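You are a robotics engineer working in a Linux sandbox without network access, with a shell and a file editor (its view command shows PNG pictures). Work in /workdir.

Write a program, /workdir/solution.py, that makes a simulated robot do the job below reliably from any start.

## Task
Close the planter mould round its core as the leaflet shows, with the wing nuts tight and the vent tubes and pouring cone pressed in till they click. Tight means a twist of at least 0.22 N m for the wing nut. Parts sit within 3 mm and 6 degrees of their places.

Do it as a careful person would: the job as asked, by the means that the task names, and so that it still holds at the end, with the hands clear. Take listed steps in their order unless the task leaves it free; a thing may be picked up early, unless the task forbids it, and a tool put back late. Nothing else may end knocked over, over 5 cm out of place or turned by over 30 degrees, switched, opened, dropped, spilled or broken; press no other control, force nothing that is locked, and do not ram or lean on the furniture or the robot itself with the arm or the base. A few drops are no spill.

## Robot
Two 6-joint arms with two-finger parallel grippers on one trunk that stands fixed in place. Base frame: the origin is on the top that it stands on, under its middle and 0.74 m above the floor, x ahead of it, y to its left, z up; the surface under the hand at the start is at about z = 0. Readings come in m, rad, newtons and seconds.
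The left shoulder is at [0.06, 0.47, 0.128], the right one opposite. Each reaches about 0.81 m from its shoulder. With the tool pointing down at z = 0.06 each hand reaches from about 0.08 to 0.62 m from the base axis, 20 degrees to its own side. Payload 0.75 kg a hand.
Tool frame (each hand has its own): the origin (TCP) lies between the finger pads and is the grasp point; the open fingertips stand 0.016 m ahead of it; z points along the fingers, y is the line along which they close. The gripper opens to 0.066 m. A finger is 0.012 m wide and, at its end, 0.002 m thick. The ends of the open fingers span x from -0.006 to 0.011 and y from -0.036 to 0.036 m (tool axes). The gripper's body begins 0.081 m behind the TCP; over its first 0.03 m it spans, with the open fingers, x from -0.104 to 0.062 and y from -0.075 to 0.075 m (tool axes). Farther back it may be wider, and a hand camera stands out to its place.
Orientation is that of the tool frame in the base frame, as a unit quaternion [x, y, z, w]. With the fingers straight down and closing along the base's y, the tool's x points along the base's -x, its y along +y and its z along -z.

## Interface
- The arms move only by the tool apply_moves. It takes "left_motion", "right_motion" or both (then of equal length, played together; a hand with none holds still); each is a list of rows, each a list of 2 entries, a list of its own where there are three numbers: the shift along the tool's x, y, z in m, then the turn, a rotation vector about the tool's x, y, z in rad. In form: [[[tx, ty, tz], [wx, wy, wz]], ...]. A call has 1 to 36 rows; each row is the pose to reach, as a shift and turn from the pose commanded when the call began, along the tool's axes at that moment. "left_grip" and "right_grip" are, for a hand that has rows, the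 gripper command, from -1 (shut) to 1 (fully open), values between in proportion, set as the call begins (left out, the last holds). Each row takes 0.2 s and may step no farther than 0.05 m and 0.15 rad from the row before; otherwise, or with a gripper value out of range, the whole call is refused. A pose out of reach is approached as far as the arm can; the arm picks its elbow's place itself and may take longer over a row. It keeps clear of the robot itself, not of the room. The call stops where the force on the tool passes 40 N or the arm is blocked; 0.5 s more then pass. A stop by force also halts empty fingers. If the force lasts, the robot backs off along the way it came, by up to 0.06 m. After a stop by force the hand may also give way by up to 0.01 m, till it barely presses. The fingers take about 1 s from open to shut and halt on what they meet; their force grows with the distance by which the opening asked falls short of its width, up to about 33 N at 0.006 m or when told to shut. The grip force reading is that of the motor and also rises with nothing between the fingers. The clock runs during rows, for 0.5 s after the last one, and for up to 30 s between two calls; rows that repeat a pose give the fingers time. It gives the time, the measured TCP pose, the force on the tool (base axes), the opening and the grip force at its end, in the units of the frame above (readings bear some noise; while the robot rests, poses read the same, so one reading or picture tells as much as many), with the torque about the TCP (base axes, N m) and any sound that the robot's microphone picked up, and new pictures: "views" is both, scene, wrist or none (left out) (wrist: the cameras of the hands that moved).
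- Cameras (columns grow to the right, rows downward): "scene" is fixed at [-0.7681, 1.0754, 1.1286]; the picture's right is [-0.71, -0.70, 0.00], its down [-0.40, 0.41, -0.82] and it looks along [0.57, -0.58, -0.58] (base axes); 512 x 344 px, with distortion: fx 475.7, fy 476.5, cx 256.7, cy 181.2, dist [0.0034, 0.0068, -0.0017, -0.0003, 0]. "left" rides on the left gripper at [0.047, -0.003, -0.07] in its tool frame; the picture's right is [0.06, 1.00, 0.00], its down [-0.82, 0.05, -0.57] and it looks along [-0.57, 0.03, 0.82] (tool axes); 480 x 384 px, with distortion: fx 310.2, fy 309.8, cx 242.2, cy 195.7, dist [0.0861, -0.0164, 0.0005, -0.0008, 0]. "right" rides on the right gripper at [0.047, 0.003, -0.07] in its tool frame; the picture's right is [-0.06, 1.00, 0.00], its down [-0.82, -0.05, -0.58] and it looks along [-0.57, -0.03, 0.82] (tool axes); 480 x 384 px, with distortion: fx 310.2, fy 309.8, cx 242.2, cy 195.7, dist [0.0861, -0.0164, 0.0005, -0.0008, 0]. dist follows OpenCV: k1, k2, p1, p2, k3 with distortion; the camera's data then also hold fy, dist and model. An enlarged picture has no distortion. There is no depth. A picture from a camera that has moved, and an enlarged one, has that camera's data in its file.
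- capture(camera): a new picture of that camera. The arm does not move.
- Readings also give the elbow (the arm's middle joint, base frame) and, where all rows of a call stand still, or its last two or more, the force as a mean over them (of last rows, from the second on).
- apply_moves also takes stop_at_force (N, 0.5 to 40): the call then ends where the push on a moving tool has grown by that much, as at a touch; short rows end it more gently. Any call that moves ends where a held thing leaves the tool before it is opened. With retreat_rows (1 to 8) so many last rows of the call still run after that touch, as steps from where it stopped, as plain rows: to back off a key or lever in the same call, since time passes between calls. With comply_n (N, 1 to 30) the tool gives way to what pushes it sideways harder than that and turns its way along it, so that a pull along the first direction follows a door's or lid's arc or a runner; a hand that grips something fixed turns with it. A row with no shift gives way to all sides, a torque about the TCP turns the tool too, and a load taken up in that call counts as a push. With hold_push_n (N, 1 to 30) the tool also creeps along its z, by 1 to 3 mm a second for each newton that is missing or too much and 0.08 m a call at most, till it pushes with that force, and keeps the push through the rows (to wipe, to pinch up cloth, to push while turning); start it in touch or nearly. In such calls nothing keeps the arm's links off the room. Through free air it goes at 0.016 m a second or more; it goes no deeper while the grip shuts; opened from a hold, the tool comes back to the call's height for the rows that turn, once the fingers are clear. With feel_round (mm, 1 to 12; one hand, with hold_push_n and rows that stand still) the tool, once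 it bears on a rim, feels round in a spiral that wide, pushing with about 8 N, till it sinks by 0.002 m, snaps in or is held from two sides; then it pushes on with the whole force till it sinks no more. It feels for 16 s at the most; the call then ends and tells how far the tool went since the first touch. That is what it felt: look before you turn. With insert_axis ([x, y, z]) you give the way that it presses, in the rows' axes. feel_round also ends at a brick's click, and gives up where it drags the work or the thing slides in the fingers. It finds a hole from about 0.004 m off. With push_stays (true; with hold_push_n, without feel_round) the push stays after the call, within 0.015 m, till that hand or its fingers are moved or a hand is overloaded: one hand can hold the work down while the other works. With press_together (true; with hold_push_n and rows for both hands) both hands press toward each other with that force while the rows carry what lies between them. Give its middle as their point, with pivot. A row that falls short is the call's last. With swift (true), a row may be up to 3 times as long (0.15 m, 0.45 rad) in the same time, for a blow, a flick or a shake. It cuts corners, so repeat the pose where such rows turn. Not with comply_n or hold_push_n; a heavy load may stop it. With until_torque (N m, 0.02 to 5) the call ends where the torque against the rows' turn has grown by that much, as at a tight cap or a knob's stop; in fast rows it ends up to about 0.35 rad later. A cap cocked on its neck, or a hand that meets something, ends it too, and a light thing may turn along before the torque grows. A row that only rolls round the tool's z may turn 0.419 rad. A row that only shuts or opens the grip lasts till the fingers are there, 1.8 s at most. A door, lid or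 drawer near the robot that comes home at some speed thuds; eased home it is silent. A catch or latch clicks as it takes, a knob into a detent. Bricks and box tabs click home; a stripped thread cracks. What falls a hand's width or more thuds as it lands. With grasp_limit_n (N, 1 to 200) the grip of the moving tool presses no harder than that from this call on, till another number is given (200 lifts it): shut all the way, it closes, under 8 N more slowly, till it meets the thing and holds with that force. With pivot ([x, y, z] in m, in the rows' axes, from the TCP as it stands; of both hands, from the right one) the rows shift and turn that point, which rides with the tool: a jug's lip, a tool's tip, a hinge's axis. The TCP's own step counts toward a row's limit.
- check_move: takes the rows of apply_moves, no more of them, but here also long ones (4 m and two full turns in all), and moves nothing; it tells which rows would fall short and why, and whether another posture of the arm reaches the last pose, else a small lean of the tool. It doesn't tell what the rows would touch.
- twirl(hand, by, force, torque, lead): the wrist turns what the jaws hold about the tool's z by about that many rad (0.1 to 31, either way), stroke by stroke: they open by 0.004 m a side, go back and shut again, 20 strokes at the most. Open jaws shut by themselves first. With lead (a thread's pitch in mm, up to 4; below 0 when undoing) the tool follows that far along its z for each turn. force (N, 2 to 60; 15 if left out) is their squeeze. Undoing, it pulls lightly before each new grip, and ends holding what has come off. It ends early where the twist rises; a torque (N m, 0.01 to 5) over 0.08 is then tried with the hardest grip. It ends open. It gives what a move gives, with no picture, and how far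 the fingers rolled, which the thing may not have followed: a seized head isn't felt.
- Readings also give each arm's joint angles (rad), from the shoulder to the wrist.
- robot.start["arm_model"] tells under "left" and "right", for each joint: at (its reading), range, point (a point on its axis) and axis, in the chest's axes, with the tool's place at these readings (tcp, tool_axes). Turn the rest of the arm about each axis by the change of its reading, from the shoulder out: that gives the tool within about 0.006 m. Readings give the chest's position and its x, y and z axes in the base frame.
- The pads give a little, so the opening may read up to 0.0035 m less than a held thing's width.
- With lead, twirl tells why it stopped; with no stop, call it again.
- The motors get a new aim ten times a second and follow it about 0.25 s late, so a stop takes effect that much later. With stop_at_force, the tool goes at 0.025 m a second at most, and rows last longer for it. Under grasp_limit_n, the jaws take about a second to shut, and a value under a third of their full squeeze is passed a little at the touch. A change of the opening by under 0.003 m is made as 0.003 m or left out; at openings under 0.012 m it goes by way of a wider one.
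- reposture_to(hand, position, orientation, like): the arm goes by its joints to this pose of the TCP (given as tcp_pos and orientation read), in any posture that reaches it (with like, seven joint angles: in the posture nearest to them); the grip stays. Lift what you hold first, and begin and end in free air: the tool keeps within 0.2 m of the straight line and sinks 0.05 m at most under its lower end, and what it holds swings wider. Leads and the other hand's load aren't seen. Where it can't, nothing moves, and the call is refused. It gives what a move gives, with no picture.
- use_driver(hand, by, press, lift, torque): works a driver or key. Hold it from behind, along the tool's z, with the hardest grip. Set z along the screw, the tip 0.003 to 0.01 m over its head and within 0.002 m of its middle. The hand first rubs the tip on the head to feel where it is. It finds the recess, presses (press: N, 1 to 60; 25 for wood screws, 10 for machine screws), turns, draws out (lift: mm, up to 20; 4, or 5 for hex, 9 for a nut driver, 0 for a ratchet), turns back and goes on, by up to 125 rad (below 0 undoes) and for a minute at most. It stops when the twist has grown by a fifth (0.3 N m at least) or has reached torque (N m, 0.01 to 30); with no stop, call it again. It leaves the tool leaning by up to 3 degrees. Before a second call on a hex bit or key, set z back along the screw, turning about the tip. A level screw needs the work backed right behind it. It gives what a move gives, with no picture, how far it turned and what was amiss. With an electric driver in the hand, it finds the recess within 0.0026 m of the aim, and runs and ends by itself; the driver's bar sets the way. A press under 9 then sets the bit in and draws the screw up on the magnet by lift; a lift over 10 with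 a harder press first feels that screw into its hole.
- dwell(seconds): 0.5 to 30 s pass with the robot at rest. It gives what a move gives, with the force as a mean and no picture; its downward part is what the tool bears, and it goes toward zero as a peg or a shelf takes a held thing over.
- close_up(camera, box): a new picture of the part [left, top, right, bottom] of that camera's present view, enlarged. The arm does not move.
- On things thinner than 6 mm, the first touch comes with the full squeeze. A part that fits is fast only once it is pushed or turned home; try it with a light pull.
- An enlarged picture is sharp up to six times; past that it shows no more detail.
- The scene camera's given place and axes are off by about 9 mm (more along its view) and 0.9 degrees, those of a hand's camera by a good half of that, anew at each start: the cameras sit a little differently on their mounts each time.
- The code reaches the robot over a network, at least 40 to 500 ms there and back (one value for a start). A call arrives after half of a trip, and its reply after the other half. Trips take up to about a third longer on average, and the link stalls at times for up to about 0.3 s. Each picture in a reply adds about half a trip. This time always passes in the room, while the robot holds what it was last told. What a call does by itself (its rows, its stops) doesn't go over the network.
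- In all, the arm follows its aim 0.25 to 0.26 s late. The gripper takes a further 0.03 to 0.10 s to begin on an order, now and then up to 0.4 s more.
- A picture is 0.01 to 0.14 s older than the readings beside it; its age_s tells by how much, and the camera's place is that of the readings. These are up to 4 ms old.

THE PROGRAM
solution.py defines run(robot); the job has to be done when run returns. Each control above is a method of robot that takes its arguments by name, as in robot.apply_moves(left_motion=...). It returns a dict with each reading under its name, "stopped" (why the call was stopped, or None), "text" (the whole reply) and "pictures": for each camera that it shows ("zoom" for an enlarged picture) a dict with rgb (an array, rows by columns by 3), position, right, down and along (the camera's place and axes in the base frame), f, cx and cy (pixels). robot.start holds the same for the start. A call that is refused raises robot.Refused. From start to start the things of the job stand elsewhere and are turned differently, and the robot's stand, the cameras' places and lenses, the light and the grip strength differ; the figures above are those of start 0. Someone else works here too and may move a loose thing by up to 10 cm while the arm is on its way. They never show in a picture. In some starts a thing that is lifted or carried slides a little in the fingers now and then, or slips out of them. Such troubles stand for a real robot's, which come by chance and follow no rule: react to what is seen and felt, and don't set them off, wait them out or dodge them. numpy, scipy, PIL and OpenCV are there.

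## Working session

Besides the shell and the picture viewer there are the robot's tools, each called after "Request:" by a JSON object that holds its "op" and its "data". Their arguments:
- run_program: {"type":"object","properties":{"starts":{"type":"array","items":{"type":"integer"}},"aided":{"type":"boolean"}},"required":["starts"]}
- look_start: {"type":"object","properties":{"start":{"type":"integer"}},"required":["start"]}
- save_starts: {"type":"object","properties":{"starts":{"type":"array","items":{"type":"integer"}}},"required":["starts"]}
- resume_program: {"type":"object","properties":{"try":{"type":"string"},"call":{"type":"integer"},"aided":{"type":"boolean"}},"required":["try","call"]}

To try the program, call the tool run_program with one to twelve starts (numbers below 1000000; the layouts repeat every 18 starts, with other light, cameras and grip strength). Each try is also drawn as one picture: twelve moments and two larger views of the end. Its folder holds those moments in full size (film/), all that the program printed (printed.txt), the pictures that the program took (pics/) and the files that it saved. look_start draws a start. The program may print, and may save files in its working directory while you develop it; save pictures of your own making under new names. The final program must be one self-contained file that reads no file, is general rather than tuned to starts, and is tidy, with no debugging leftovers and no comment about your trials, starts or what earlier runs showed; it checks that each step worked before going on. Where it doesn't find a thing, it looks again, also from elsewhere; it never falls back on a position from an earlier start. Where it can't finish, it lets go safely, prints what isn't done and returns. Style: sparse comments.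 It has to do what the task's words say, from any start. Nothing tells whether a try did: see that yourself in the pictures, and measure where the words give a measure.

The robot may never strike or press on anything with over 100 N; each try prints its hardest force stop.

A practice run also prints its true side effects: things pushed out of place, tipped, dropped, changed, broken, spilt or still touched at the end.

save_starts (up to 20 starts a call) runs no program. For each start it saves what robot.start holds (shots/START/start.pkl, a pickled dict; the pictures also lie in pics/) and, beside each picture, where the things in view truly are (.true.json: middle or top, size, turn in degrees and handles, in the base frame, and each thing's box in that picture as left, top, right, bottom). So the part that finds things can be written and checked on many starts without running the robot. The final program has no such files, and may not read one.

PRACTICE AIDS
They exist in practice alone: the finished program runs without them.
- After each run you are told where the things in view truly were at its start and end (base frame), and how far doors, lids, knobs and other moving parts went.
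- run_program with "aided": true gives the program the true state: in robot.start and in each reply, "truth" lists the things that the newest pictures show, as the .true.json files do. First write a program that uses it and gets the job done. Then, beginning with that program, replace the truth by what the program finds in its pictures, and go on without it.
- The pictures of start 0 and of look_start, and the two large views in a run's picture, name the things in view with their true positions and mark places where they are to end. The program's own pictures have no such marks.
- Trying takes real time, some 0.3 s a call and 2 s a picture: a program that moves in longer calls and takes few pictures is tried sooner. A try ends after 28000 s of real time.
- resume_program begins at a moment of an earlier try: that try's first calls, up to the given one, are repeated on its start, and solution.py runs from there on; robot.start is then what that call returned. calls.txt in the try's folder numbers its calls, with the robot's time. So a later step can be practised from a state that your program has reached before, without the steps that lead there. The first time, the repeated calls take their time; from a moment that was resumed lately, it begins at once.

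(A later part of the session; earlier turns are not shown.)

```bash
cd /workdir; cat src/h_hands.py src/j_carry.py
```

```text
# ---------------------------------------------------------------- moving about and looking

class Trouble(Exception):
    pass


class Thing:
    """seat: its place in the plate's frame once it has been put there; done: checked, and made fast if need be."""

    def __init__(self, kind, pose):
        self.kind, self.pose, self.seat, self.done = kind, pose, None, False
        self.failed, self.strokes = [], 0

    def centre(self):
        return apply(self.pose, self.kind.centre)

    def points(self):
        return apply(self.pose, self.kind.points)


CAMERA_DOWN = turn(z=-QUARTER_TURN) @ turn(x=np.pi)


class Hands:
    """Both arms and what is known of the things on the table."""

    def __init__(self, robot):
        self.robot = robot
        self.arms = [Arm(robot, "left"), Arm(robot, "right")]
        self.things, self.fixtures, self.leaflet = [], [], []
        self.plate, self.last_seen, self.missed = None, {}, []

    def meshes(self, without=()):
        held = [arm.held for arm in self.arms]
        return [(t.kind.mesh, t.pose) for t in self.things if t not in without and t not in held]

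    def map(self, without=(), extra=()):
        return Map(self.meshes(without) + STAND + BEYOND + self.fixtures + list(extra))

    def outline(self, arm, opening=None):
        load = arm.held and apply(arm.hold, arm.held.kind.points)
        return hand_points(max(arm.gap, opening or 0), load)

    def check_hold(self, arm):
        if arm.held and arm.gap < arm.grip.least - 0.0005:
            thing, arm.held = arm.held, None
            thing.pose = arm.tool @ arm.hold
            self.miss(thing)

    def miss(self, thing):
        self.things.remove(thing)
        self.last_seen[thing.kind] = thing.centre() * [1, 1, 0]
        self.missed.append(thing)
        raise Trouble("a %s went missing" % thing.kind.name)

    def park(self, arm):
        q = np.array([np.sign(arm.shoulder[1]) * 0.25, -0.5, 1.9, 0, 1.5, 0])
        if abs(arm.q - q).max() > 0.2:
            self.go(arm, q)

    def go(self, arm, q, opening=None):
        for _ in range(3):
            arm.sync()
            path, gap = route(arm, q, self.map(), self.outline(arm, opening))
            self.note("go", arm.side, q, gap, len(path))
            if gap < 0:
                raise Trouble("no clear way for the %s arm" % arm.side)
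            arrived = arm.follow(path, opening=opening)
            self.check_hold(arm)
            if arrived and abs(arm.q - q).max() < 0.12:
                return
            if arm.reply["stopped"]:
                break
        raise Trouble("the %s arm was stopped on its way" % arm.side)

    def travel(self, arm, T, opening=None):
        for other in self.arms:
            if other is not arm:
                self.park(other)
        self.go(arm, arm.ik(T), opening)

    def straight(self, arm, T, step=0.02, **args):
        arm.follow(line(arm, arm.tool, T), step=step, **args)
        self.check_hold(arm)

    def shoot(self, arm, points=None, margin=0.006):
        """A picture, enlarged to the given points."""
        pic = self.robot.start["pictures"][arm.side]
        size = np.array(pic["rgb"].shape[1::-1])
        middle, half = size / 2, size / 2
        if points is not None:
            P = apply(inv(arm.tool @ arm.mount), points)
            z = np.maximum(P[:, 2:], 0.03)
            uv = P[:, :2] / z * pic["f"] * 1.02 + [pic["cx"], pic["cy"]]
            grow = margin * pic["f"] / z
            lo, hi = np.clip((uv - grow).min(0), 0, size), np.clip((uv + grow).max(0), 0, size)
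            half = size / 2 * np.clip(((hi - lo) / size).max(), 0.2, 1)
            middle = np.clip((lo + hi) / 2, half, size - half)
        window = [int(round(v)) for v in np.r_[middle - half, middle + half]]
        return Shot(arm, self.robot.close_up(camera=arm.side, box=window)["pictures"]["zoom"])

    def gaze(self, arm, point, distance, yaw, pitch=0.0, roll=0.0):
        """Tool pose from which the camera looks at a point; yaw counts from the line from the shoulder."""
        bearing = heading(point - arm.shoulder) + yaw
        camera = frame(point) @ turn(z=bearing) @ turn(y=-pitch) @ turn(x=roll) @ shift(z=distance)
        return camera @ turn(z=np.pi) @ CAMERA_DOWN @ inv(arm.mount)

    def usable(self, arm, poses, obstacles, margin=0.02):
        """The postures for those of the poses that are within reach and clear."""
        q = arm.ik(np.array(poses))
        q = q[arm.ease(q) > 0.03]
        return q[obstacles.clearance(arm, q, self.outline(arm)) > margin] if len(q) else q

    def tour(self, arm, postures):
        """Goes to each of the postures that can be reached, the nearest first."""
        postures = list(postures)
        while postures:
            q = postures.pop(np.argmin([duration([arm.q, q]) for q in postures]))
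            try:
                self.travel(arm, arm.fk(q), OPEN)
            except Trouble:
                continue
            yield

    def go_and_see(self, point):
        """Brings a camera near a point from a new side; returns its arm."""
        obstacles, options = self.map(), []
        for arm in self.arms:
            poses = [self.gaze(arm, point, distance, yaw * DEG, pitch * DEG)
                     for yaw in range(0, 360, 30) for pitch in (15, 35) for distance in (0.18, 0.25)]
            for q in self.usable(arm, poses, obstacles):
                now, then = (apply(T, arm.mount[:3, 3]) - point for T in (arm.tool, arm.fk(q)))
                options.append((duration([arm.q, q]) + 10 * norm(then) + 5 * (angle(now, then) < 0.5), arm, q))
        if not options:
            raise Trouble("there is no way to have a closer look")
        _, arm, q = min(options, key=lambda o: o[0])
        self.travel(arm, arm.fk(q), OPEN)
        return arm

    def survey(self, places, distance, count, earlier=()):
        """Pictures that, with earlier ones, show the places on the table as often as can be."""
        def shows(camera):
            P = apply(inv(camera), places)
            u, v = abs(P[:, 0] / P[:, 2]), P[:, 1] / P[:, 2]
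            return ((u < 0.68) & (abs(v) < 0.53) & ((v < -0.28) | (u < 0.35 + 0.3 * v))) / norm(P, axis=1)

        obstacles, options = self.map(), []
        for arm in self.arms:
            poses = [self.gaze(arm, p, distance, yaw * DEG, lean * DEG) for p in places[::len(places) // 50 + 1]
                     for yaw in range(0, 360, 45) for lean in (0, 15, 35)]
            options += [(arm, q) for q in self.usable(arm, poses, obstacles)]
        worth = np.array([shows(arm.fk(q) @ arm.mount) for arm, q in options])
        want = 0.2 ** sum((shows(shot.camera()) > 0 for shot in earlier), np.zeros(len(places)))
        chosen, shots = [], []
        for _ in range(count if options else 0):
            k = np.argmax(worth @ want)
            chosen.append(options[k])
            want *= 1 - 0.8 * (worth[k] > 0)
        for arm in self.arms:
            shots += [self.shoot(arm) for _ in self.tour(arm, [q for a, q in chosen if a is arm])]
        return shots

    def varied_views(self, arm, point, count):
        poses = [self.gaze(arm, point, 0.28, yaw * DEG, pitch * DEG, roll * DEG)
                 for yaw in range(-165, 180, 30) for pitch in (0, 20, 40) for roll in (-20, 0, 20)]
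        q = self.usable(arm, poses, self.map())
        chosen = [q[norm(q - arm.q, axis=1).argmin()]]
        while len(chosen) < count:
            chosen.append(q[norm((q[:, None] - chosen) * [2, 2, 2, 1, 1.5, 0.5], axis=2).min(1).argmax()])
        return chosen

    def around(self, thing, arm=None):
        """What may hide a thing."""
        near = [t for t in self.things if norm(t.centre() - thing.centre()) > 0.25]
        out = self.meshes(near + [thing])
        if arm is not None and arm.held not in (None, thing):
            out.append((arm.held.kind.mesh, arm.tool @ arm.hold))
        return out

    def note(self, *what):
        pass
# ---------------------------------------------------------------- picking and carrying

class Porter(Bench):
    def seated(self, kind=None):
        return [t for t in self.things if t.seat is not None and kind in (None, t.kind)]

    def see_mould(self, shot, part):
        """The plate's pose as this picture has it; `part` may hide some of the mould and is not counted to it."""
        plate, mesh = self.plate, PLATE.mesh
        for thing in self.seated():
            if thing is not part:
                mesh = mesh + thing.kind.mesh.moved(thing.seat)
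        fits = []
        for error in (2.5 * MM, 8 * MM):
            spread = np.array([0.6, 0.6, 0.4, 0.12, 0.12, 0.15]) * error / MM
            fit = Fit(mesh, plate.pose, [shot], frame(plate.centre()), spread, error, [(part.kind.mesh, part.pose)], 300)
            self.note("mould", fit, shot)
            fits.append(fit)
            if fit.seen < 60:
                return plate.pose
            if fit.support > 0.4:
                break
        if fit.support < fits[0].support + 0.05:
            fit = fits[0]
        if fit.support < 0.25:
            raise Trouble("the mould was not where it had been")
        change = untwist(inv(plate.pose) @ fit.pose) * [1, 1, 0, 0, 0, 1]
        plate.pose = plate.pose @ twist(change * (0.3 if fit is fits[0] else 1))
        for thing in self.seated():
            if thing is not part:
                thing.pose = plate.pose @ thing.seat
        return fit.pose

    def examine(self, arm, thing):
        """Looks at a part on the mould. Returns the plate's pose in that picture, or None if the part is not seen."""
        shot, before = self.shoot(arm, thing.points(), 0.035), inv(self.plate.pose) @ thing.pose
        plate = self.see_mould(shot, thing)
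        guess = plate @ before
        around = [(m, plate @ inv(self.plate.pose) @ T) for m, T in self.around(thing)]
        tilt = 1 if thing.kind in (CORE, QUARTER, LID) else 4
        fits = [Fit(thing.kind.mesh, guess, [shot], guess, k * np.array([1, 1, 2.5, tilt, tilt, 5]), k * 2 * MM, around)
                for k in (1, 3)]
        if thing.kind is NUT and fits[0].support < 0.5:
            fits += [Fit(NUT.mesh, guess @ turn(z=yaw * DEG), [shot], guess, (1, 1, 4, 2, 2, 20), 4 * MM, around)
                     for yaw in range(0, 180, 20)]
        fit = max(fits, key=lambda f: f.support - 0.06 * (f is fits[1]))
        self.note("examine", thing, [fit] + fits[:2], shot, plate)
        if fit.support > 0.33:
            thing.pose = fit.pose
            return plate
        return None

    def locate(self, arm, thing):
        """Looks closely at a part that is about to be taken, and at what stands next to it."""
        kind, low = thing.kind, thing.points()[:, 2].min()
        if low > 0.013:
            if self.examine(arm, thing) is None:
                self.miss(thing)
            return
        shot, centre, around = self.shoot(arm), thing.centre()[:2], self.around(thing)
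        search = Search([shot], centre - 0.025, centre + 0.025)
        fits = [search.fit(kind, thing.pose, shot, around, error, 120) for error in (3 * MM, 8 * MM)]
        fits += search.find(kind, 1, around, 1, max(f.support for f in fits) < 0.6)
        best = max(fits, key=lambda f: f.support * f.seen ** 0.2)
        self.note("locate", thing, fits, best, shot)
        if best.support < ENOUGH - 0.05:
            self.miss(thing)
        thing.pose = kind.settled(search.fit(kind, best.pose, shot, around, 1.5 * MM, 240).pose, thing.pose)
        for other in self.things:
            if other.seat is None and other not in (thing, self.plate):
                if norm(other.points() - thing.centre(), axis=1).min() < 0.07:
                    fit = search.fit(other.kind, other.pose, shot, self.around(other), 6 * MM, 120)
                    if fit.support > 0.55 and fit.seen > 50:
                        other.pose = other.kind.settled(fit.pose, other.pose)

    def planner(self, thing, extra=()):
        """A wing nut can also be stood on the lid to be taken anew."""
        shelf = [lid.pose @ turn(z=side * DEG) @ flat(0.06, y, yaw * DEG, 0.0079)
                 for lid in self.seated(LID) if thing.kind is NUT
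                 for side in range(0, 360, 90) for y in (-0.02, 0.02) for yaw in range(0, 360, 30)]
        return Planner(self.arms, thing.kind, self.map([thing], extra), shelf)

    def grasp(self, thing, arm, grip):
        """False if the thing turns out to lie otherwise than the grip was chosen for."""
        before = thing.pose @ grip.pose
        self.travel(arm, before @ BACK, grip.opening)
        self.locate(arm, thing)
        exact = thing.pose @ grip.pose
        if (norm(untwist(inv(before) @ exact) / np.repeat([0.025, 0.25], 3)) > 1
                or self.planner(thing).take(arm, grip, thing.pose) == np.inf):
            return False
        T = exact @ shift(z=-grip.dip(exact) / max(0.6, -exact[2, 2]))
        above = T @ shift(z=-0.035)
        thing.failed.append(grip)
        arm.follow(np.r_[line(arm, arm.tool, above), line(arm, above, T)], step=0.015)
        if norm(arm.error(T)[:3]) > 0.007:
            raise Trouble("the fingers did not get round a %s" % thing.kind.name)
        arm.settle(T, grip.point, 1.5 * MM, 2 * MM, 1.5 * DEG, 3)
        arm.grasp = arm.hold = inv(grip.pose @ twist(untwist(inv(exact) @ arm.tool) * [1, 0, 1, 0, 1, 0]))
        self.note("at", U(inv(exact) @ arm.tool))
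        arm.set_fingers(0)
        self.note("gap", arm.gap, arm.squeeze)
        if not grip.least < arm.gap < grip.width + 0.002:
            arm.set_fingers(grip.opening)
            raise Trouble("the fingers did not close on a %s" % thing.kind.name)
        arm.held, arm.grip = thing, thing.failed.pop()
        return True

    def in_hand(self, arm, shot):
        """Updates how the part sits in the fingers. It is trusted to sit as it was taken unless it shows otherwise."""
        def fit(tipped, spread, error):
            guess = about(tool @ arm.grasp, apply(tool, arm.grip.point), rot(tipped * DEG * tool[:3, 1]))
            return Fit(thing.kind.mesh, guess, [shot], tool, spread, error, self.around(thing))

        thing, tool = arm.held, shot.tool()
        firm = fit(0, (1, 0.6, 1, 1, 1.5, 1), 2 * MM)
        slid = max((fit(tipped, (6, 1, 6, 3, 12, 3), 6 * MM)
                    for tipped in ((0,) if firm.support > 0.45 else (0, -15, 15, -35, 35))), key=lambda f: f.support)
        self.note("held", arm, firm, slid, shot)
        if slid.support > firm.support + 0.1:
            arm.grasp, firm = inv(tool) @ slid.pose, slid
        arm.hold, thing.pose = inv(tool) @ firm.pose, firm.pose

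    def let_go(self, arm, pose):
        thing, arm.held = arm.held, None
        thing.pose = pose
        arm.set_fingers(arm.grip.opening)
        self.straight(arm, arm.tool @ BACK)

    def set_down(self, arm, pose):
        self.travel(arm, shift(z=0.015) @ pose @ inv(arm.hold))
        self.in_hand(arm, self.shoot(arm, apply(arm.tool @ arm.hold, arm.held.kind.points), 0.02))
        if arm.ease(arm.ik(pose @ inv(arm.hold))) < -0.03 or arm.grip.dip(pose @ inv(arm.hold)) > 0.006:
            floor = apply(pose, arm.held.kind.points)[:, 2].min()
            pose = shift(z=floor - apply(arm.tool, self.outline(arm))[:, 2].min()) @ arm.held.pose
        T = pose @ inv(arm.hold)
        self.straight(arm, shift(z=0.004) @ T, 0.008)
        self.straight(arm, shift(z=-0.002) @ T, 0.004, touching=True)
        self.let_go(arm, pose)

    def plan(self, kind, goals, rise, may_relay):
        """The part to take next, the arm and grip for it, and the goal or else a spot to bring it to."""
        options = []
        for thing in self.things:
            if thing.kind is kind and thing.seat is None:
                planner = self.planner(thing)
                for pose in thing.pose @ np.array(kind.flips):
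                    takes = planner.takes(pose, thing.failed)
                    if takes:
                        options.append((planner.direct(takes, pose, goals, rise) or (np.inf,), takes, thing, pose))
        options.sort(key=lambda o: (o[0][0], o[1][0][0]))
        self.note("plans", np.round([o[0][0] for o in options], 1), [len(o[1]) for o in options])
        for direct, takes, thing, pose in options:
            thing.pose = pose
            if direct[0] > (4 if may_relay else 12):
                relay = self.planner(thing).relay(takes, goals, rise)
                self.note("relay", relay and (round(relay[0], 1), relay[1].side, U(relay[3])))
                if relay and relay[0] < direct[0]:
                    return thing, relay[1], relay[2], None, relay[3]
            if direct[0] < np.inf:
                return thing, direct[1], direct[2], direct[3], None
        for thing in [t for t in self.things if t.kind is kind and t.seat is None]:
            self.locate(self.go_and_see(thing.centre()), thing)
        raise Trouble("no %s was found that could be taken" % kind.name)

    def fetch(self, kind, seats, rise):
        """Picks up a part in a way that suits one of the seats; returns the arm and that seat."""
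        relays = 0
        for _ in range(8):
            if self.missing(kind):
                self.look_for(kind)
            plate = self.plate.pose
            thing, arm, grip, goal, spot = self.plan(kind, plate @ np.array(seats), rise, relays < 2)
            self.note("take", kind.name, arm.side, np.round(thing.centre(), 3), round(thing.pose[2, 2], 2), np.round(grip.pose[:3, 2], 2), grip.cost)
            if self.grasp(thing, arm, grip):
                on_mould = thing.points()[:, 2].min() > 0.013 and thing.pose[2, 2] > 0.9
                self.straight(arm, shift(z=rise if on_mould else 0.03) @ arm.tool)
                if spot is None:
                    return arm, inv(plate) @ goal
                self.set_down(arm, spot)
                relays += 1
        raise Trouble("a %s could not be picked up" % kind.name)

    def put_aside(self, arm, extra=()):
        """Puts the held part on the table, if need be just as it hangs in the fingers."""
        kind, planner = arm.held.kind, self.planner(arm.held, extra)
        spots, costs = planner.spots(kind.stands + [(6, kind.resting(arm.tool @ arm.hold))])
        costs += planner.at_rest(arm, arm.grip, spots) + norm(spots[:, :2, 3] - arm.tool[:2, 3], axis=1)
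        best = cheapest(zip(costs, spots), lambda spot: planner.room(arm, arm.grip, spot))
        if not best:
            raise Trouble("there is no room to put a %s down" % kind.name)
        self.set_down(arm, best[1])

    def recover(self):
        """Gets the hands up and empty."""
        for arm in self.arms * 2:
            try:
                self.check_hold(arm)
                if self.map().clearance(arm, arm.q[None], self.outline(arm))[0] < 0.015:
                    self.straight(arm, shift(z=0.05) @ arm.tool if arm.held else arm.tool @ BACK)
                if arm.held:
                    self.put_aside(arm)
            except (Trouble, self.robot.Refused) as trouble:
                self.note("trouble in recover", trouble)
                continue
```

```bash
cd /workdir; cat src/k_build.py
```

```text
# ---------------------------------------------------------------- building the mould

TIGHT = 0.4         # N m over the twist that is read while the nut runs free


def seats(radius, z, first=0, yaws=(0,)):
    return [turn(z=(first + 90 * k) * DEG) @ shift(radius * MM, 0, z * MM) @ turn(z=yaw * DEG)
            for k in range(4) for yaw in yaws]


SEATS = {CORE: seats(0, 23.5, 0, (0, 30, 60)), QUARTER: seats(0, 18, 45), CLIP: seats(82.3, 18), LID: seats(0, 108.1),
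         NUT: seats(94, 116, 45, ROUND), TUBE: seats(43, 108.93, 0, ROUND), CONE: seats(0, 122.6, 0, (0, 30, 60))}


class Job(Porter):
    def sight(self, arm, place):
        """Looks at the held part and at where it goes; returns the plate's pose in that picture."""
        thing = arm.held
        self.check_hold(arm)
        thing.pose = arm.tool @ arm.hold
        shot = self.shoot(arm, np.r_[thing.points(), apply(self.plate.pose @ place, thing.kind.points)], 0.03)
        self.in_hand(arm, shot)
        return self.see_mould(shot, thing)

    def line_up(self, arm, place, point=(0, 0, 0), level=0.7 * MM):
        """Brings the held part to a place in the plate's frame, with the most care for one of its points."""
        for again in (False, True):
            plate = self.sight(arm, place)
            T, P = plate @ place @ inv(arm.hold), apply(arm.hold, point)
            error = arm.error(T, P)
            self.note("off", np.round(error[:3] / MM, 1), np.round(error[3:] / DEG, 1))
            if arm.ease(arm.ik(T)) < -0.03:
                raise Trouble("the %s sits too crookedly in the fingers" % arm.held.kind.name)
            if again and norm(error[:2]) < 1.3 * level and abs(error[2]) < 0.003:
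                break
            if norm(error[:3]) > 0.004:
                self.straight(arm, T, 0.01)
            arm.settle(T, P, level, 2 * MM, 0.6 * DEG, 5)
        return plate

    def height(self, arm, pose):
        """How far the held part is above a pose."""
        self.check_hold(arm)
        self.note("height", np.round(-arm.error(pose @ inv(arm.hold))[:3] / MM, 1), arm.force)
        return (arm.tool @ arm.hold)[2, 3] - pose[2, 3]

    def sink(self, arm, start, end, step=0.005):
        arm.follow(line(arm, start @ inv(arm.hold), end @ inv(arm.hold)), step=step, touching=True)
        return self.height(arm, end)

    def enter(self, arm, place, depth, point=(0, 0, 0), level=0.7 * MM, feel=None):
        """Lines the part up at a place and gets it down by `depth` at least, by feel if need be."""
        for attempt in range(4):
            plate = self.line_up(arm, place, point, level)
            start, lead = plate @ place, 0.007 if feel else depth + 0.004
            gone = lead - self.sink(arm, start, start @ shift(z=-lead), 0.004)
            if feel or gone < depth and attempt:
                force, width = feel or (8, 4)
                arm.push(force, feel_round=width + attempt // 2)
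                gone = -self.height(arm, start)
            if gone > depth - attempt * 0.4 * MM and norm(arm.error(start @ inv(arm.hold), apply(arm.hold, point))[:2]) < 0.005:
                return plate
            self.straight(arm, shift(z=gone + 0.012) @ arm.tool, 0.01)
            arm.sync()
        raise Trouble("the %s did not go in" % arm.held.kind.name)

    def hover(self, arm, place):
        self.travel(arm, self.plate.pose @ place @ shift(z=0.01) @ inv(arm.hold))

    def over_pins(self, arm, seat):
        top = seat @ shift(z=0.022)
        self.hover(arm, top)
        plate = self.enter(arm, top, 0.012)
        self.sink(arm, plate @ seat @ shift(z=0.006), plate @ seat @ shift(z=-0.003))

    def lower_quarter(self, arm, seat):
        top, foot = seat @ shift(0.002, 0, 0.095), (0.065, 0, 0)
        self.hover(arm, top)
        plate = self.enter(arm, top, 0.014, foot, 1 * MM)
        if self.sink(arm, plate @ top @ shift(z=-0.02), plate @ seat @ shift(0.001, 0, 0.02), 0.015) > 0.008:
            raise Trouble("a quarter stuck on its way down")
        self.enter(arm, seat @ shift(0.0005, 0, 0.017), 0.015, foot, 1 * MM)

    def lower_clip(self, arm, seat):
        top = seat @ shift(z=0.0933)
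        self.hover(arm, top)
        self.enter(arm, top, 0.045, feel=(6, 3))

    def lower_nut(self, arm, seat):
        top = seat @ shift(z=0.014)
        self.hover(arm, top)
        self.enter(arm, top, 0.0055, feel=(5, 2))

    def lower_tube(self, arm, seat):
        top = seat @ shift(z=0.0105)
        self.hover(arm, top)
        self.enter(arm, top, 0.007, feel=(5, 3))

    def lower_cone(self, arm, seat):
        top = seat @ shift(z=0.019)
        self.hover(arm, top)
        self.enter(arm, top, 0.008, feel=(8, 3))
        self.press(arm, arm.held, (16, 20, 24))

    @staticmethod
    def misplaced(thing, plate):
        kind, off = thing.kind, inv(plate @ thing.seat) @ thing.pose
        middle = kind.centre * [1, 1, 0]
        gap = apply(off, middle) - middle
        leeway = {NUT: 0.013, TUBE: 0.007, CONE: 0.012}.get(kind)
        turned = angle(off[:3, 2], EZ) if leeway or kind is CORE else norm(rotvec(off))
        return norm(gap[:2]) > 0.003 or gap[2] > (leeway or 0.003) or turned > (14 if kind in (TUBE, CONE) else 6) * DEG

    def check_seat(self, arm, thing):
        """Returns how far the part stands above its seat. A doubt is settled by a look from another side."""
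        start, opening, guess = arm.tool, arm.gap, thing.pose
        plate = self.examine(arm, thing)
        if plate is None or self.misplaced(thing, plate):
            thing.pose = guess
            plate = self.examine(self.go_and_see(thing.centre()), thing)
            if plate is None:
                self.miss(thing)
            if self.misplaced(thing, plate):
                thing.seat = None
                raise Trouble("a %s did not sit right" % thing.kind.name)
            self.travel(arm, start, opening)
        return (inv(plate @ thing.seat) @ thing.pose)[2, 3]

    def from_above(self, thing, height, opening):
        """The arm and its posture for the fingertips standing upright at a height over the part's seat."""
        tools = self.plate.pose @ thing.seat @ np.array([turn(z=yaw * DEG) @ shift(z=height + TIP) @ DOWN for yaw in ROUND])
        obstacles, options = self.map([thing]), []
        for arm in self.arms:
            q = arm.ik(tools)
            room = obstacles.clearance(arm, q, hand_points(opening))
            ease = np.minimum(arm.ease(q), arm.ease(arm.ik(tools @ BACK)))
            options += zip(np.minimum(ease, 0.3) + 20 * np.minimum(room, 0.012) - 0.02 * abs(q[:, 5]), [arm] * len(q), q)
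        return max(options, key=lambda o: o[0])[1:]

    def press(self, arm, thing, forces):
        for force in forces:
            if arm.snaps == self.snaps[arm]:
                arm.push(force, 5)
                self.note("pressed", force, np.round(arm.tool[:3, 3] / MM, 1), arm.force, arm.gap)

    def click(self, arm, thing):
        """Presses a tube or the cone home: first held between the fingers, then with their tips."""
        kind = thing.kind
        for attempt in range(3):
            if any(a.snaps > self.snaps[a] for a in self.arms):
                break
            pinch = kind is TUBE and not attempt
            height, opening = (0.0365, 0.027) if pinch else (0.053, 0.006) if kind is TUBE else (0.04, 0.016)
            arm, q = self.from_above(thing, height, opening)
            self.travel(arm, arm.fk(q) @ BACK, OPEN if not pinch else opening)
            self.check_seat(arm, thing)
            T = arm.fk(q) @ shift(-0.0025)
            T[:2, 3] += apply(thing.pose, height * EZ)[:2] - arm.fk(q)[:2, 3]
            self.straight(arm, T @ shift(z=-0.02), opening=opening)
            self.straight(arm, T, 0.01)
            arm.settle(T, (0, 0, TIP), 1 * MM, 2 * MM, 1.5 * DEG, 4)
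            if pinch:
                arm.set_fingers(0)
            self.press(arm, thing, (16, 20) if pinch else (20, 25, 30))
            arm.set_fingers(opening)
            self.straight(arm, arm.tool @ BACK)
            thing.pose = self.plate.pose @ thing.seat
        else:
            if self.check_seat(arm, thing) > 0.0008 and not any(a.snaps > self.snaps[a] for a in self.arms):
                raise Trouble("a %s did not click" % kind.name)
        self.check_seat(arm, thing)

    def strokes(self, arm, nut, T):
        """Turns a wing nut with the fingers as a fork, half a turn at a time, until it is tight."""
        end, free = 1.8, []
        arm.way = np.zeros(6)
        arm.send([arm.aim(np.r_[arm.ik(T)[:5], arm.q[5]], arm.way)])
        for _ in range(17):
            if not arm.roll(end - arm.q[5], wait=4, opening=0.026, until_torque=0.3):
                break
            free.append(arm.torque[2])
            nut.strokes += 1
            error = arm.error(T)[:3]
            arm.roll(-np.pi - 0.5, wait=2, nudge=0.5 * error * (abs(error) > 0.7 * MM), opening=0.05)
            self.note("stroke", free[-1], np.round(error / MM, 1))
        else:
            return False
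        for _ in range(12):
            self.note("twist", arm.torque[2], round(arm.q[5], 2), arm.force, np.round(arm.error(T)[:3] / MM, 1))
            if arm.torque[2] > np.median(free or 0.15) + TIGHT:
                return True
            arm.roll(0.07)
        return False

    def tighten(self, arm, nut):
        arm, q = self.from_above(nut, 0.009, 0.05)
        place = inv(self.plate.pose) @ arm.fk(q)
        for _ in range(3):
            self.travel(arm, self.plate.pose @ place @ BACK, 0.05)
            self.check_seat(arm, nut)
            T = self.plate.pose @ place
            T[:2, 3] = (nut.pose[:2, 3] + (self.plate.pose @ nut.seat)[:2, 3]) / 2
            q = arm.ik(T)
            q[5] = wrap(q[5] + heading(T[:, 1]) - heading(nut.pose[:, 0]) - 60 * DEG + 0.3, np.pi) - 0.3
            T = arm.fk(q)
            self.go(arm, arm.ik(T @ shift(z=-0.03)))
            self.straight(arm, T, 0.01)
            arm.settle(T, (0, 0, TIP), 1 * MM, 2 * MM, 1.5 * DEG, 4)
            tight = self.strokes(arm, nut, T)
            wings = heading(arm.tool[:, 1]) - (28 if tight else 60) * DEG
            nut.pose = frame((self.plate.pose @ nut.seat)[:3, 3], rot(wings * EZ))
            arm.set_fingers(0.05)
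            self.straight(arm, arm.tool @ BACK)
            self.examine(arm, nut)
            if tight and (nut.strokes >= 10 or self.check_seat(arm, nut) < 0.003):
                nut.seat = nut.seat @ turn(z=heading((inv(self.plate.pose @ nut.seat) @ nut.pose)[:, 0]))
                return
        raise Trouble("a wing nut did not get tight")

    def open_seats(self, kind):
        """The seats still to be filled; the second of four parts goes opposite the first."""
        taken = [apply(t.seat, kind.centre)[:2] for t in self.seated(kind)]
        spots = [(seat, apply(seat, kind.centre)[:2]) for seat in SEATS[kind]]
        if len(taken) == 1 and kind in (QUARTER, NUT):
            return [seat for seat, p in spots if norm(p + taken[0]) < 0.02]
        return [seat for seat, p in spots if all(norm(p - other) > 0.02 for other in taken)]

    def mount(self, kind, rise, lower, secure):
        """Brings one more part to its seat."""
        for _ in range(7):
            try:
                unfinished = [t for t in self.seated(kind) if not t.done]
                if unfinished:
                    thing = unfinished[0]
                    arm, q = self.from_above(thing, kind.size[2] + 0.04, OPEN)
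                    self.travel(arm, arm.fk(q), OPEN)
                else:
                    lift = shift(z=0.025 if kind is CLIP else 0)
                    arm, seat = self.fetch(kind, [s @ lift for s in self.open_seats(kind)], rise)
                    thing, seat = arm.held, seat @ inv(lift)
                    thing.strokes = 0
                    self.snaps = {a: a.snaps for a in self.arms}
                    lower(arm, seat)
                    thing.seat = seat
                    self.let_go(arm, self.plate.pose @ seat @ shift(z={NUT: 0.008, TUBE: 0.002}.get(kind, 0)))
                secure(arm, thing)
                thing.pose, thing.done = self.plate.pose @ thing.seat, True
                return
            except (Trouble, self.robot.Refused) as trouble:
                self.note("TROUBLE", trouble)
                reason = trouble
                self.recover()
                if any(arm.held for arm in self.arms):
                    break
        raise Trouble(reason)

    def clear_site(self):
        """Moves a small part away if the closed mould would leave no room to take it."""
        mould = [(kind.mesh, self.plate.pose @ seat) for kind in (LID, NUT) for seat in SEATS[kind][::6]]
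        for thing in [t for t in self.things if t.kind in (NUT, TUBE, CONE)]:
            if norm(thing.centre() - self.plate.centre()) < 0.25:
                now, later = (self.planner(thing, extra).takes(thing.pose) for extra in ((), mould))
                try:
                    if now and (not later or later[0][0] > now[0][0] + 4) and self.grasp(thing, *now[0][1:]):
                        self.note("clearing", thing.kind.name)
                        arm = now[0][1]
                        self.straight(arm, shift(z=0.03) @ arm.tool)
                        self.put_aside(arm, mould)
                except Trouble:
                    self.recover()

    def build(self):
        for kind, rise, lower, secure in ((CORE, 0.04, self.over_pins, self.check_seat),
                                          (QUARTER, 0.12, self.lower_quarter, self.check_seat),
                                          (CLIP, 0.09, self.lower_clip, self.check_seat),
                                          (LID, 0.04, self.over_pins, self.check_seat),
                                          (NUT, 0.03, self.lower_nut, self.tighten),
                                          (TUBE, 0.03, self.lower_tube, self.click),
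                                          (CONE, 0.05, self.lower_cone, self.click)):
            if kind in (QUARTER, LID) and self.undone(kind):
                self.clear_site()
            for _ in range(self.undone(kind)):
                self.note("step", kind)
                self.mount(kind, rise, lower, secure)

    def undone(self, kind):
        return kind.count - sum(t.done for t in self.seated(kind))

    def finish(self):
        self.recover()
        for arm in self.arms:
            try:
                if arm.held:
                    self.let_go(arm, arm.tool @ arm.hold)
                self.park(arm)
            except (Trouble, self.robot.Refused) as trouble:
                print("Could not clear the hands: %s." % trouble)


def run(robot):
    job = Job(robot)
    try:
        job.get_ready()
        job.build()
    except (Trouble, robot.Refused) as trouble:
        print("Stopped: %s." % trouble)
    job.finish()
    left = ["%d x %s" % (job.undone(kind), kind.name) for kind in SEATS if job.undone(kind)]
    print("Not done: %s." % ", ".join(left) if left else "The mould is closed.")
```

```bash
cd /workdir; sed -n '/== step 17/,$p' runs/042_start1/o.txt | cut -c1-200; echo; echo 8888; sed -n '/== step 8/,$p' runs/042_start8/o.txt | cut -c1-220 | head -24; echo 1313;  sed -n '/== step 8/,$p' runs/042_start13/o.txt | cut -c1-220 | head -24
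```

```text
== step 17 vent tube call 683 t=1450
  plans [9.9] [92]
  relay (np.float64(3.7), 'right', array([435. , -94.5,   6.4,   0. , 127.3, 127.3]))
  take vent tube right [ 0.322 -0.284 0.006] -0.0 [ 0. -1. 0.] 8
  locate ['0.51/97', '0.53/97', '0.80/90'] [ 3. 0.6 -0.2 -1.6 0.7 178.8]
  plans [inf] [93]
  relay (np.float64(3.7), 'right', array([435. , -94.5,   6.4,   0. , 127.3, 127.3]))
  take vent tube right [ 0.325 -0.283 0.006] -0.0 [-0. -1. -0.] 0.3
  locate ['0.85/77', '0.85/77', '0.85/78'] [0.1 0.2 0.6 3.7 0.6 0. ]
  at [ 0.2 0.4 -0.1 0.2 -0.3 -0.1]
  gap 0.0115 29.5
  held 0.81/130 [-0.1 -0.1 -0.9 0. 0. -0.2] 0.83/131 [ 0.1 -0.1 -1.5 -0.1 0.4 -0.2]
  plans [0.7] [59]
  take vent tube left [ 0.435 -0.07 0.006] 0.0 [-0. -0.87 -0.5 ] 0
  locate ['0.87/64', '0.85/64', '0.85/64'] [ 2. -0.8 0.1 0.1 -0.3 0.1]
  at [ 0.5 0.6 -0.7 0.6 -0.3 0.1]
  gap 0.0115 28.8
  held 0.56/98 [-0.7 0.1 -0.9 -0.1 0. -0.1] 0.43/105 [ 0. 0. 1.1 -0.4 -11. -0.9]
  mould 0.65/199 [-0.6 -0.1 0.1 -0.1 0.1 0.1]
  off [ -1.3 -1.8 -11.4] [-0.4 -0. -0.4]
  held 0.54/98 [-0.7 0.1 -1. -0.1 0.3 -0.1] 0.51/102 [-0.3 0. 1.5 -0.3 -9.3 -1.1]
  mould 0.63/173 [-0.5 0.1 0.1 -0.1 0.1 0. ]
  off [-0.5 -0.1 0.1] [ 0.3 -0.4 -0.4]
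  height [ 0.8 -0. -0.2] [ 1.5 -0.8 3.6]
   [715 apply_moves]  the left tool went since the first touch: [0.002, 0.0013, -0.0008]
  height [ 2.6 0.9 -9. ] [-8.3 8.9 6.8]
  mould 0.64/123 [ 1. -0.6 0.4 0. 0.1 0.1]
  examine 0.67/99 [-0.5 0.1 3.3 -0.1 0.2 0.2] 0.67/99 [-0.5 0.1 3.3 -0.1 0.2 0.2] 0.70/99 [-0.8 0.3 4.5 -0.1 0. -2.6]
   [724 apply_moves]  heard: snap
  pressed 16 [236.8 61.1 157.1] [ 0.9 -2.6 19.3] 0.0115
  mould 0.60/125 [ 0.8 -0.3 0.6 0. 0.1 0. ]
  examine 0.68/100 [-0.4 0.2 1.8 0. 0.1 0.1] 0.68/100 [-0.4 0.2 1.8 0. 0.1 0.1] 0.69/99 [-0.7 0.3 3. -0.1 -0.1 -0.7]
== step 18 pouring cone call 727 t=1539
  plans [0.5] [85]
  take pouring cone right [ 0.509 -0.439 0.028] 1.0 [ 0.22 0.13 -0.97] 0.2
  locate ['0.66/120', '0.62/120', '0.66/120'] [-2.4 -1.5 2.1 0. 0. -0.6]
  at [-0.8 -0.5 0.3 0. 0.2 -0.2]
  gap 0.0458 27.6
  held 0.72/220 [-1.4 -0.2 1.4 -0.3 -2.1 -0.1] 0.76/220 [-1.1 -0.4 1.9 -1.3 -5.7 -0.6]
  mould 0.57/269 [-0.2 0.5 -0.3 0. -0.1 0. ]
  off [-0.3 2. -7.1] [ 1.5 1.1 -0.1]
  held 0.75/220 [-1.2 0. 0.5 0. -0.6 -0.1] 0.75/220 [-1.2 0. 0.7 0.1 -1.3 -0.2]
  mould 0.56/268 [-0.6 0.9 -0.4 0. 0. 0.1]
  off [ 0.4 -0.3 -0.9] [-1.1 -1.5 0.1]
  height [ 0.4 0. -1.3] [-0.2 0.7 3.6]
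   [742 apply_moves]  the right tool went since the first touch: [-0.0004, -0.0003, -0.0005]
  height [ 0.1 -0.1 -17.1] [ -5.6 -10.4 14.4]
  pressed 16 [247.2 18.1 182.3] [-0.4 -4.4 21.2] 0.0482
   [744 apply_moves]  heard: snap
  pressed 20 [247.1 17.8 181.5] [ 0.8 -1.9 24.1] 0.0482
  mould 0.55/224 [-0.1 -0.1 0.2 0. 0. -0.1]
  examine 0.78/220 [0. 0. 1. 0. 0.1 0.1] 0.78/220 [0. 0. 1. 0. 0.1 0.1] 0.78/220 [ 0. -0.2 1. -0.2 0. 0.4]
LEFT []
calls 750 sim 1596 wall 2534 in calls 2464 cpu 67

8888
== step 8 clip call 271 t=502
  plans [1.2] [18]
  take clip left [0.233 0.385 0.047] 1.0 [ 0.5 -0. -0.87] 0.5
  locate ['0.63/107', '0.63/100', '0.61/104'] [ -0.3 -0.6 -0.1 0. 0. -14. ]
  at [ 0.9 -0.2 0.4 -0.2 0.1 0.1]
  gap 0.0204 33.1
   [278 apply_moves]  left hand out of reach, approached as far as the arm can: row 8 (row 8: joint 6 at its end (1 is at the shoulder); short by 0.017 m and 0.105 rad)
   [279 apply_moves]  left hand out of reach, approached as far as the arm can: row 2 (row 2: joint 6 at its end (1 is at the shoulder); short by 0.023 m and 0.14 rad)
   [280 apply_moves]  left hand out of reach, approached as far as the arm can: row 2 (row 2: joint 6 at its end (1 is at the shoulder); short by 0.024 m and 0.14 rad)
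  TROUBLE the left arm was stopped on its way
    truth [('ge clip', [0.284, 0.288, 0.147], 19)]
   [281 apply_moves]  left hand out of reach, approached as far as the arm can: row 2 (row 2: joint 6 at its end (1 is at the shoulder); short by 0.009 m and 0.105 rad)
   [282 apply_moves]  left hand out of reach, approached as far as the arm can: row 2 (row 2: joint 6 at its end (1 is at the shoulder); short by 0.009 m and 0.105 rad)
   [283 apply_moves]  left hand out of reach, approached as far as the arm can: row 2 (row 2: joint 6 at its end (1 is at the shoulder); short by 0.009 m and 0.105 rad)
  trouble in recover the left arm was stopped on its way
   [284 apply_moves]  left hand out of reach, approached as far as the arm can: row 2 (row 2: joint 6 at its end (1 is at the shoulder); short by 0.008 m and 0.105 rad)
   [285 apply_moves]  left hand out of reach, approached as far as the arm can: row 2 (row 2: joint 6 at its end (1 is at the shoulder); short by 0.008 m and 0.105 rad)
   [286 apply_moves]  left hand out of reach, approached as far as the arm can: row 2 (row 2: joint 6 at its end (1 is at the shoulder); short by 0.007 m and 0.105 rad)
  trouble in recover the left arm was stopped on its way
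GAVE UP the left arm was stopped on its way
   [287 apply_moves]  left hand out of reach, approached as far as the arm can: row 2 (row 2: joint 6 at its end (1 is at the shoulder); short by 0.007 m and 0.105 rad)
   [288 apply_moves]  left hand out of reach, approached as far as the arm can: row 2 (row 2: joint 6 at its end (1 is at the shoulder); short by 0.007 m and 0.105 rad)
   [289 apply_moves]  left hand out of reach, approached as far as the arm can: row 2 (row 2: joint 6 at its end (1 is at the shoulder); short by 0.008 m and 0.14 rad)
  trouble in recover the left arm was stopped on its way
1313
== step 8 clip call 255 t=484
  plans [1.8] [25]
  take clip left [0.321 0.41 0.046] 1.0 [ 0.5 -0. -0.87] 0.5
  locate ['0.67/120', '0.66/120', '0.67/120'] [-1.1 0.5 0.6 0. 0.1 0.8]
  at [ 0.1 -0.8 0.4 0. 0.3 -0.1]
  gap 0.0205 33.4
   [262 apply_moves]  left hand out of reach, approached as far as the arm can: row 9 (row 9: joint 6 at its end (1 is at the shoulder); short by 0.016 m and 0.087 rad)
   [263 apply_moves]  left hand out of reach, approached as far as the arm can: row 2 (row 2: joint 6 at its end (1 is at the shoulder); short by 0.014 m and 0.07 rad)
   [264 apply_moves]  left hand out of reach, approached as far as the arm can: row 2 (row 2: joint 6 at its end (1 is at the shoulder); short by 0.013 m and 0.07 rad)
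  TROUBLE the left arm was stopped on its way
    truth [('ge clip', [0.38, 0.321, 0.156], 25)]
   [265 apply_moves]  left hand out of reach, approached as far as the arm can: row 2 (row 2: joint 6 at its end (1 is at the shoulder); short by 0.009 m and 0.122 rad)
   [266 apply_moves]  left hand out of reach, approached as far as the arm can: row 2 (row 2: joint 6 at its end (1 is at the shoulder); short by 0.009 m and 0.122 rad)
   [267 apply_moves]  left hand out of reach, approached as far as the arm can: row 2 (row 2: joint 6 at its end (1 is at the shoulder); short by 0.009 m and 0.122 rad)
  trouble in recover the left arm was stopped on its way
   [268 apply_moves]  left hand out of reach, approached as far as the arm can: row 2 (row 2: joint 6 at its end (1 is at the shoulder); short by 0.009 m and 0.122 rad)
   [269 apply_moves]  left hand out of reach, approached as far as the arm can: row 2 (row 2: joint 4, 6 at its end (1 is at the shoulder); short by 0.008 m and 0.122 rad)
   [270 apply_moves]  left hand out of reach, approached as far as the arm can: row 2 (row 2: joint 4, 6 at its end (1 is at the shoulder); short by 0.008 m and 0.122 rad)
  trouble in recover the left arm was stopped on its way
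GAVE UP the left arm was stopped on its way
   [271 apply_moves]  left hand out of reach, approached as far as the arm can: row 2 (row 2: joint 4, 6 at its end (1 is at the shoulder); short by 0.007 m and 0.122 rad)
   [272 apply_moves]  left hand out of reach, approached as far as the arm can: row 2 (row 2: joint 4, 6 at its end (1 is at the shoulder); short by 0.007 m and 0.122 rad)
   [273 apply_moves]  left hand out of reach, approached as far as the arm can: row 2 (row 2: joint 4, 6 at its end (1 is at the shoulder); short by 0.006 m and 0.122 rad)
  trouble in recover the left arm was stopped on its way
```

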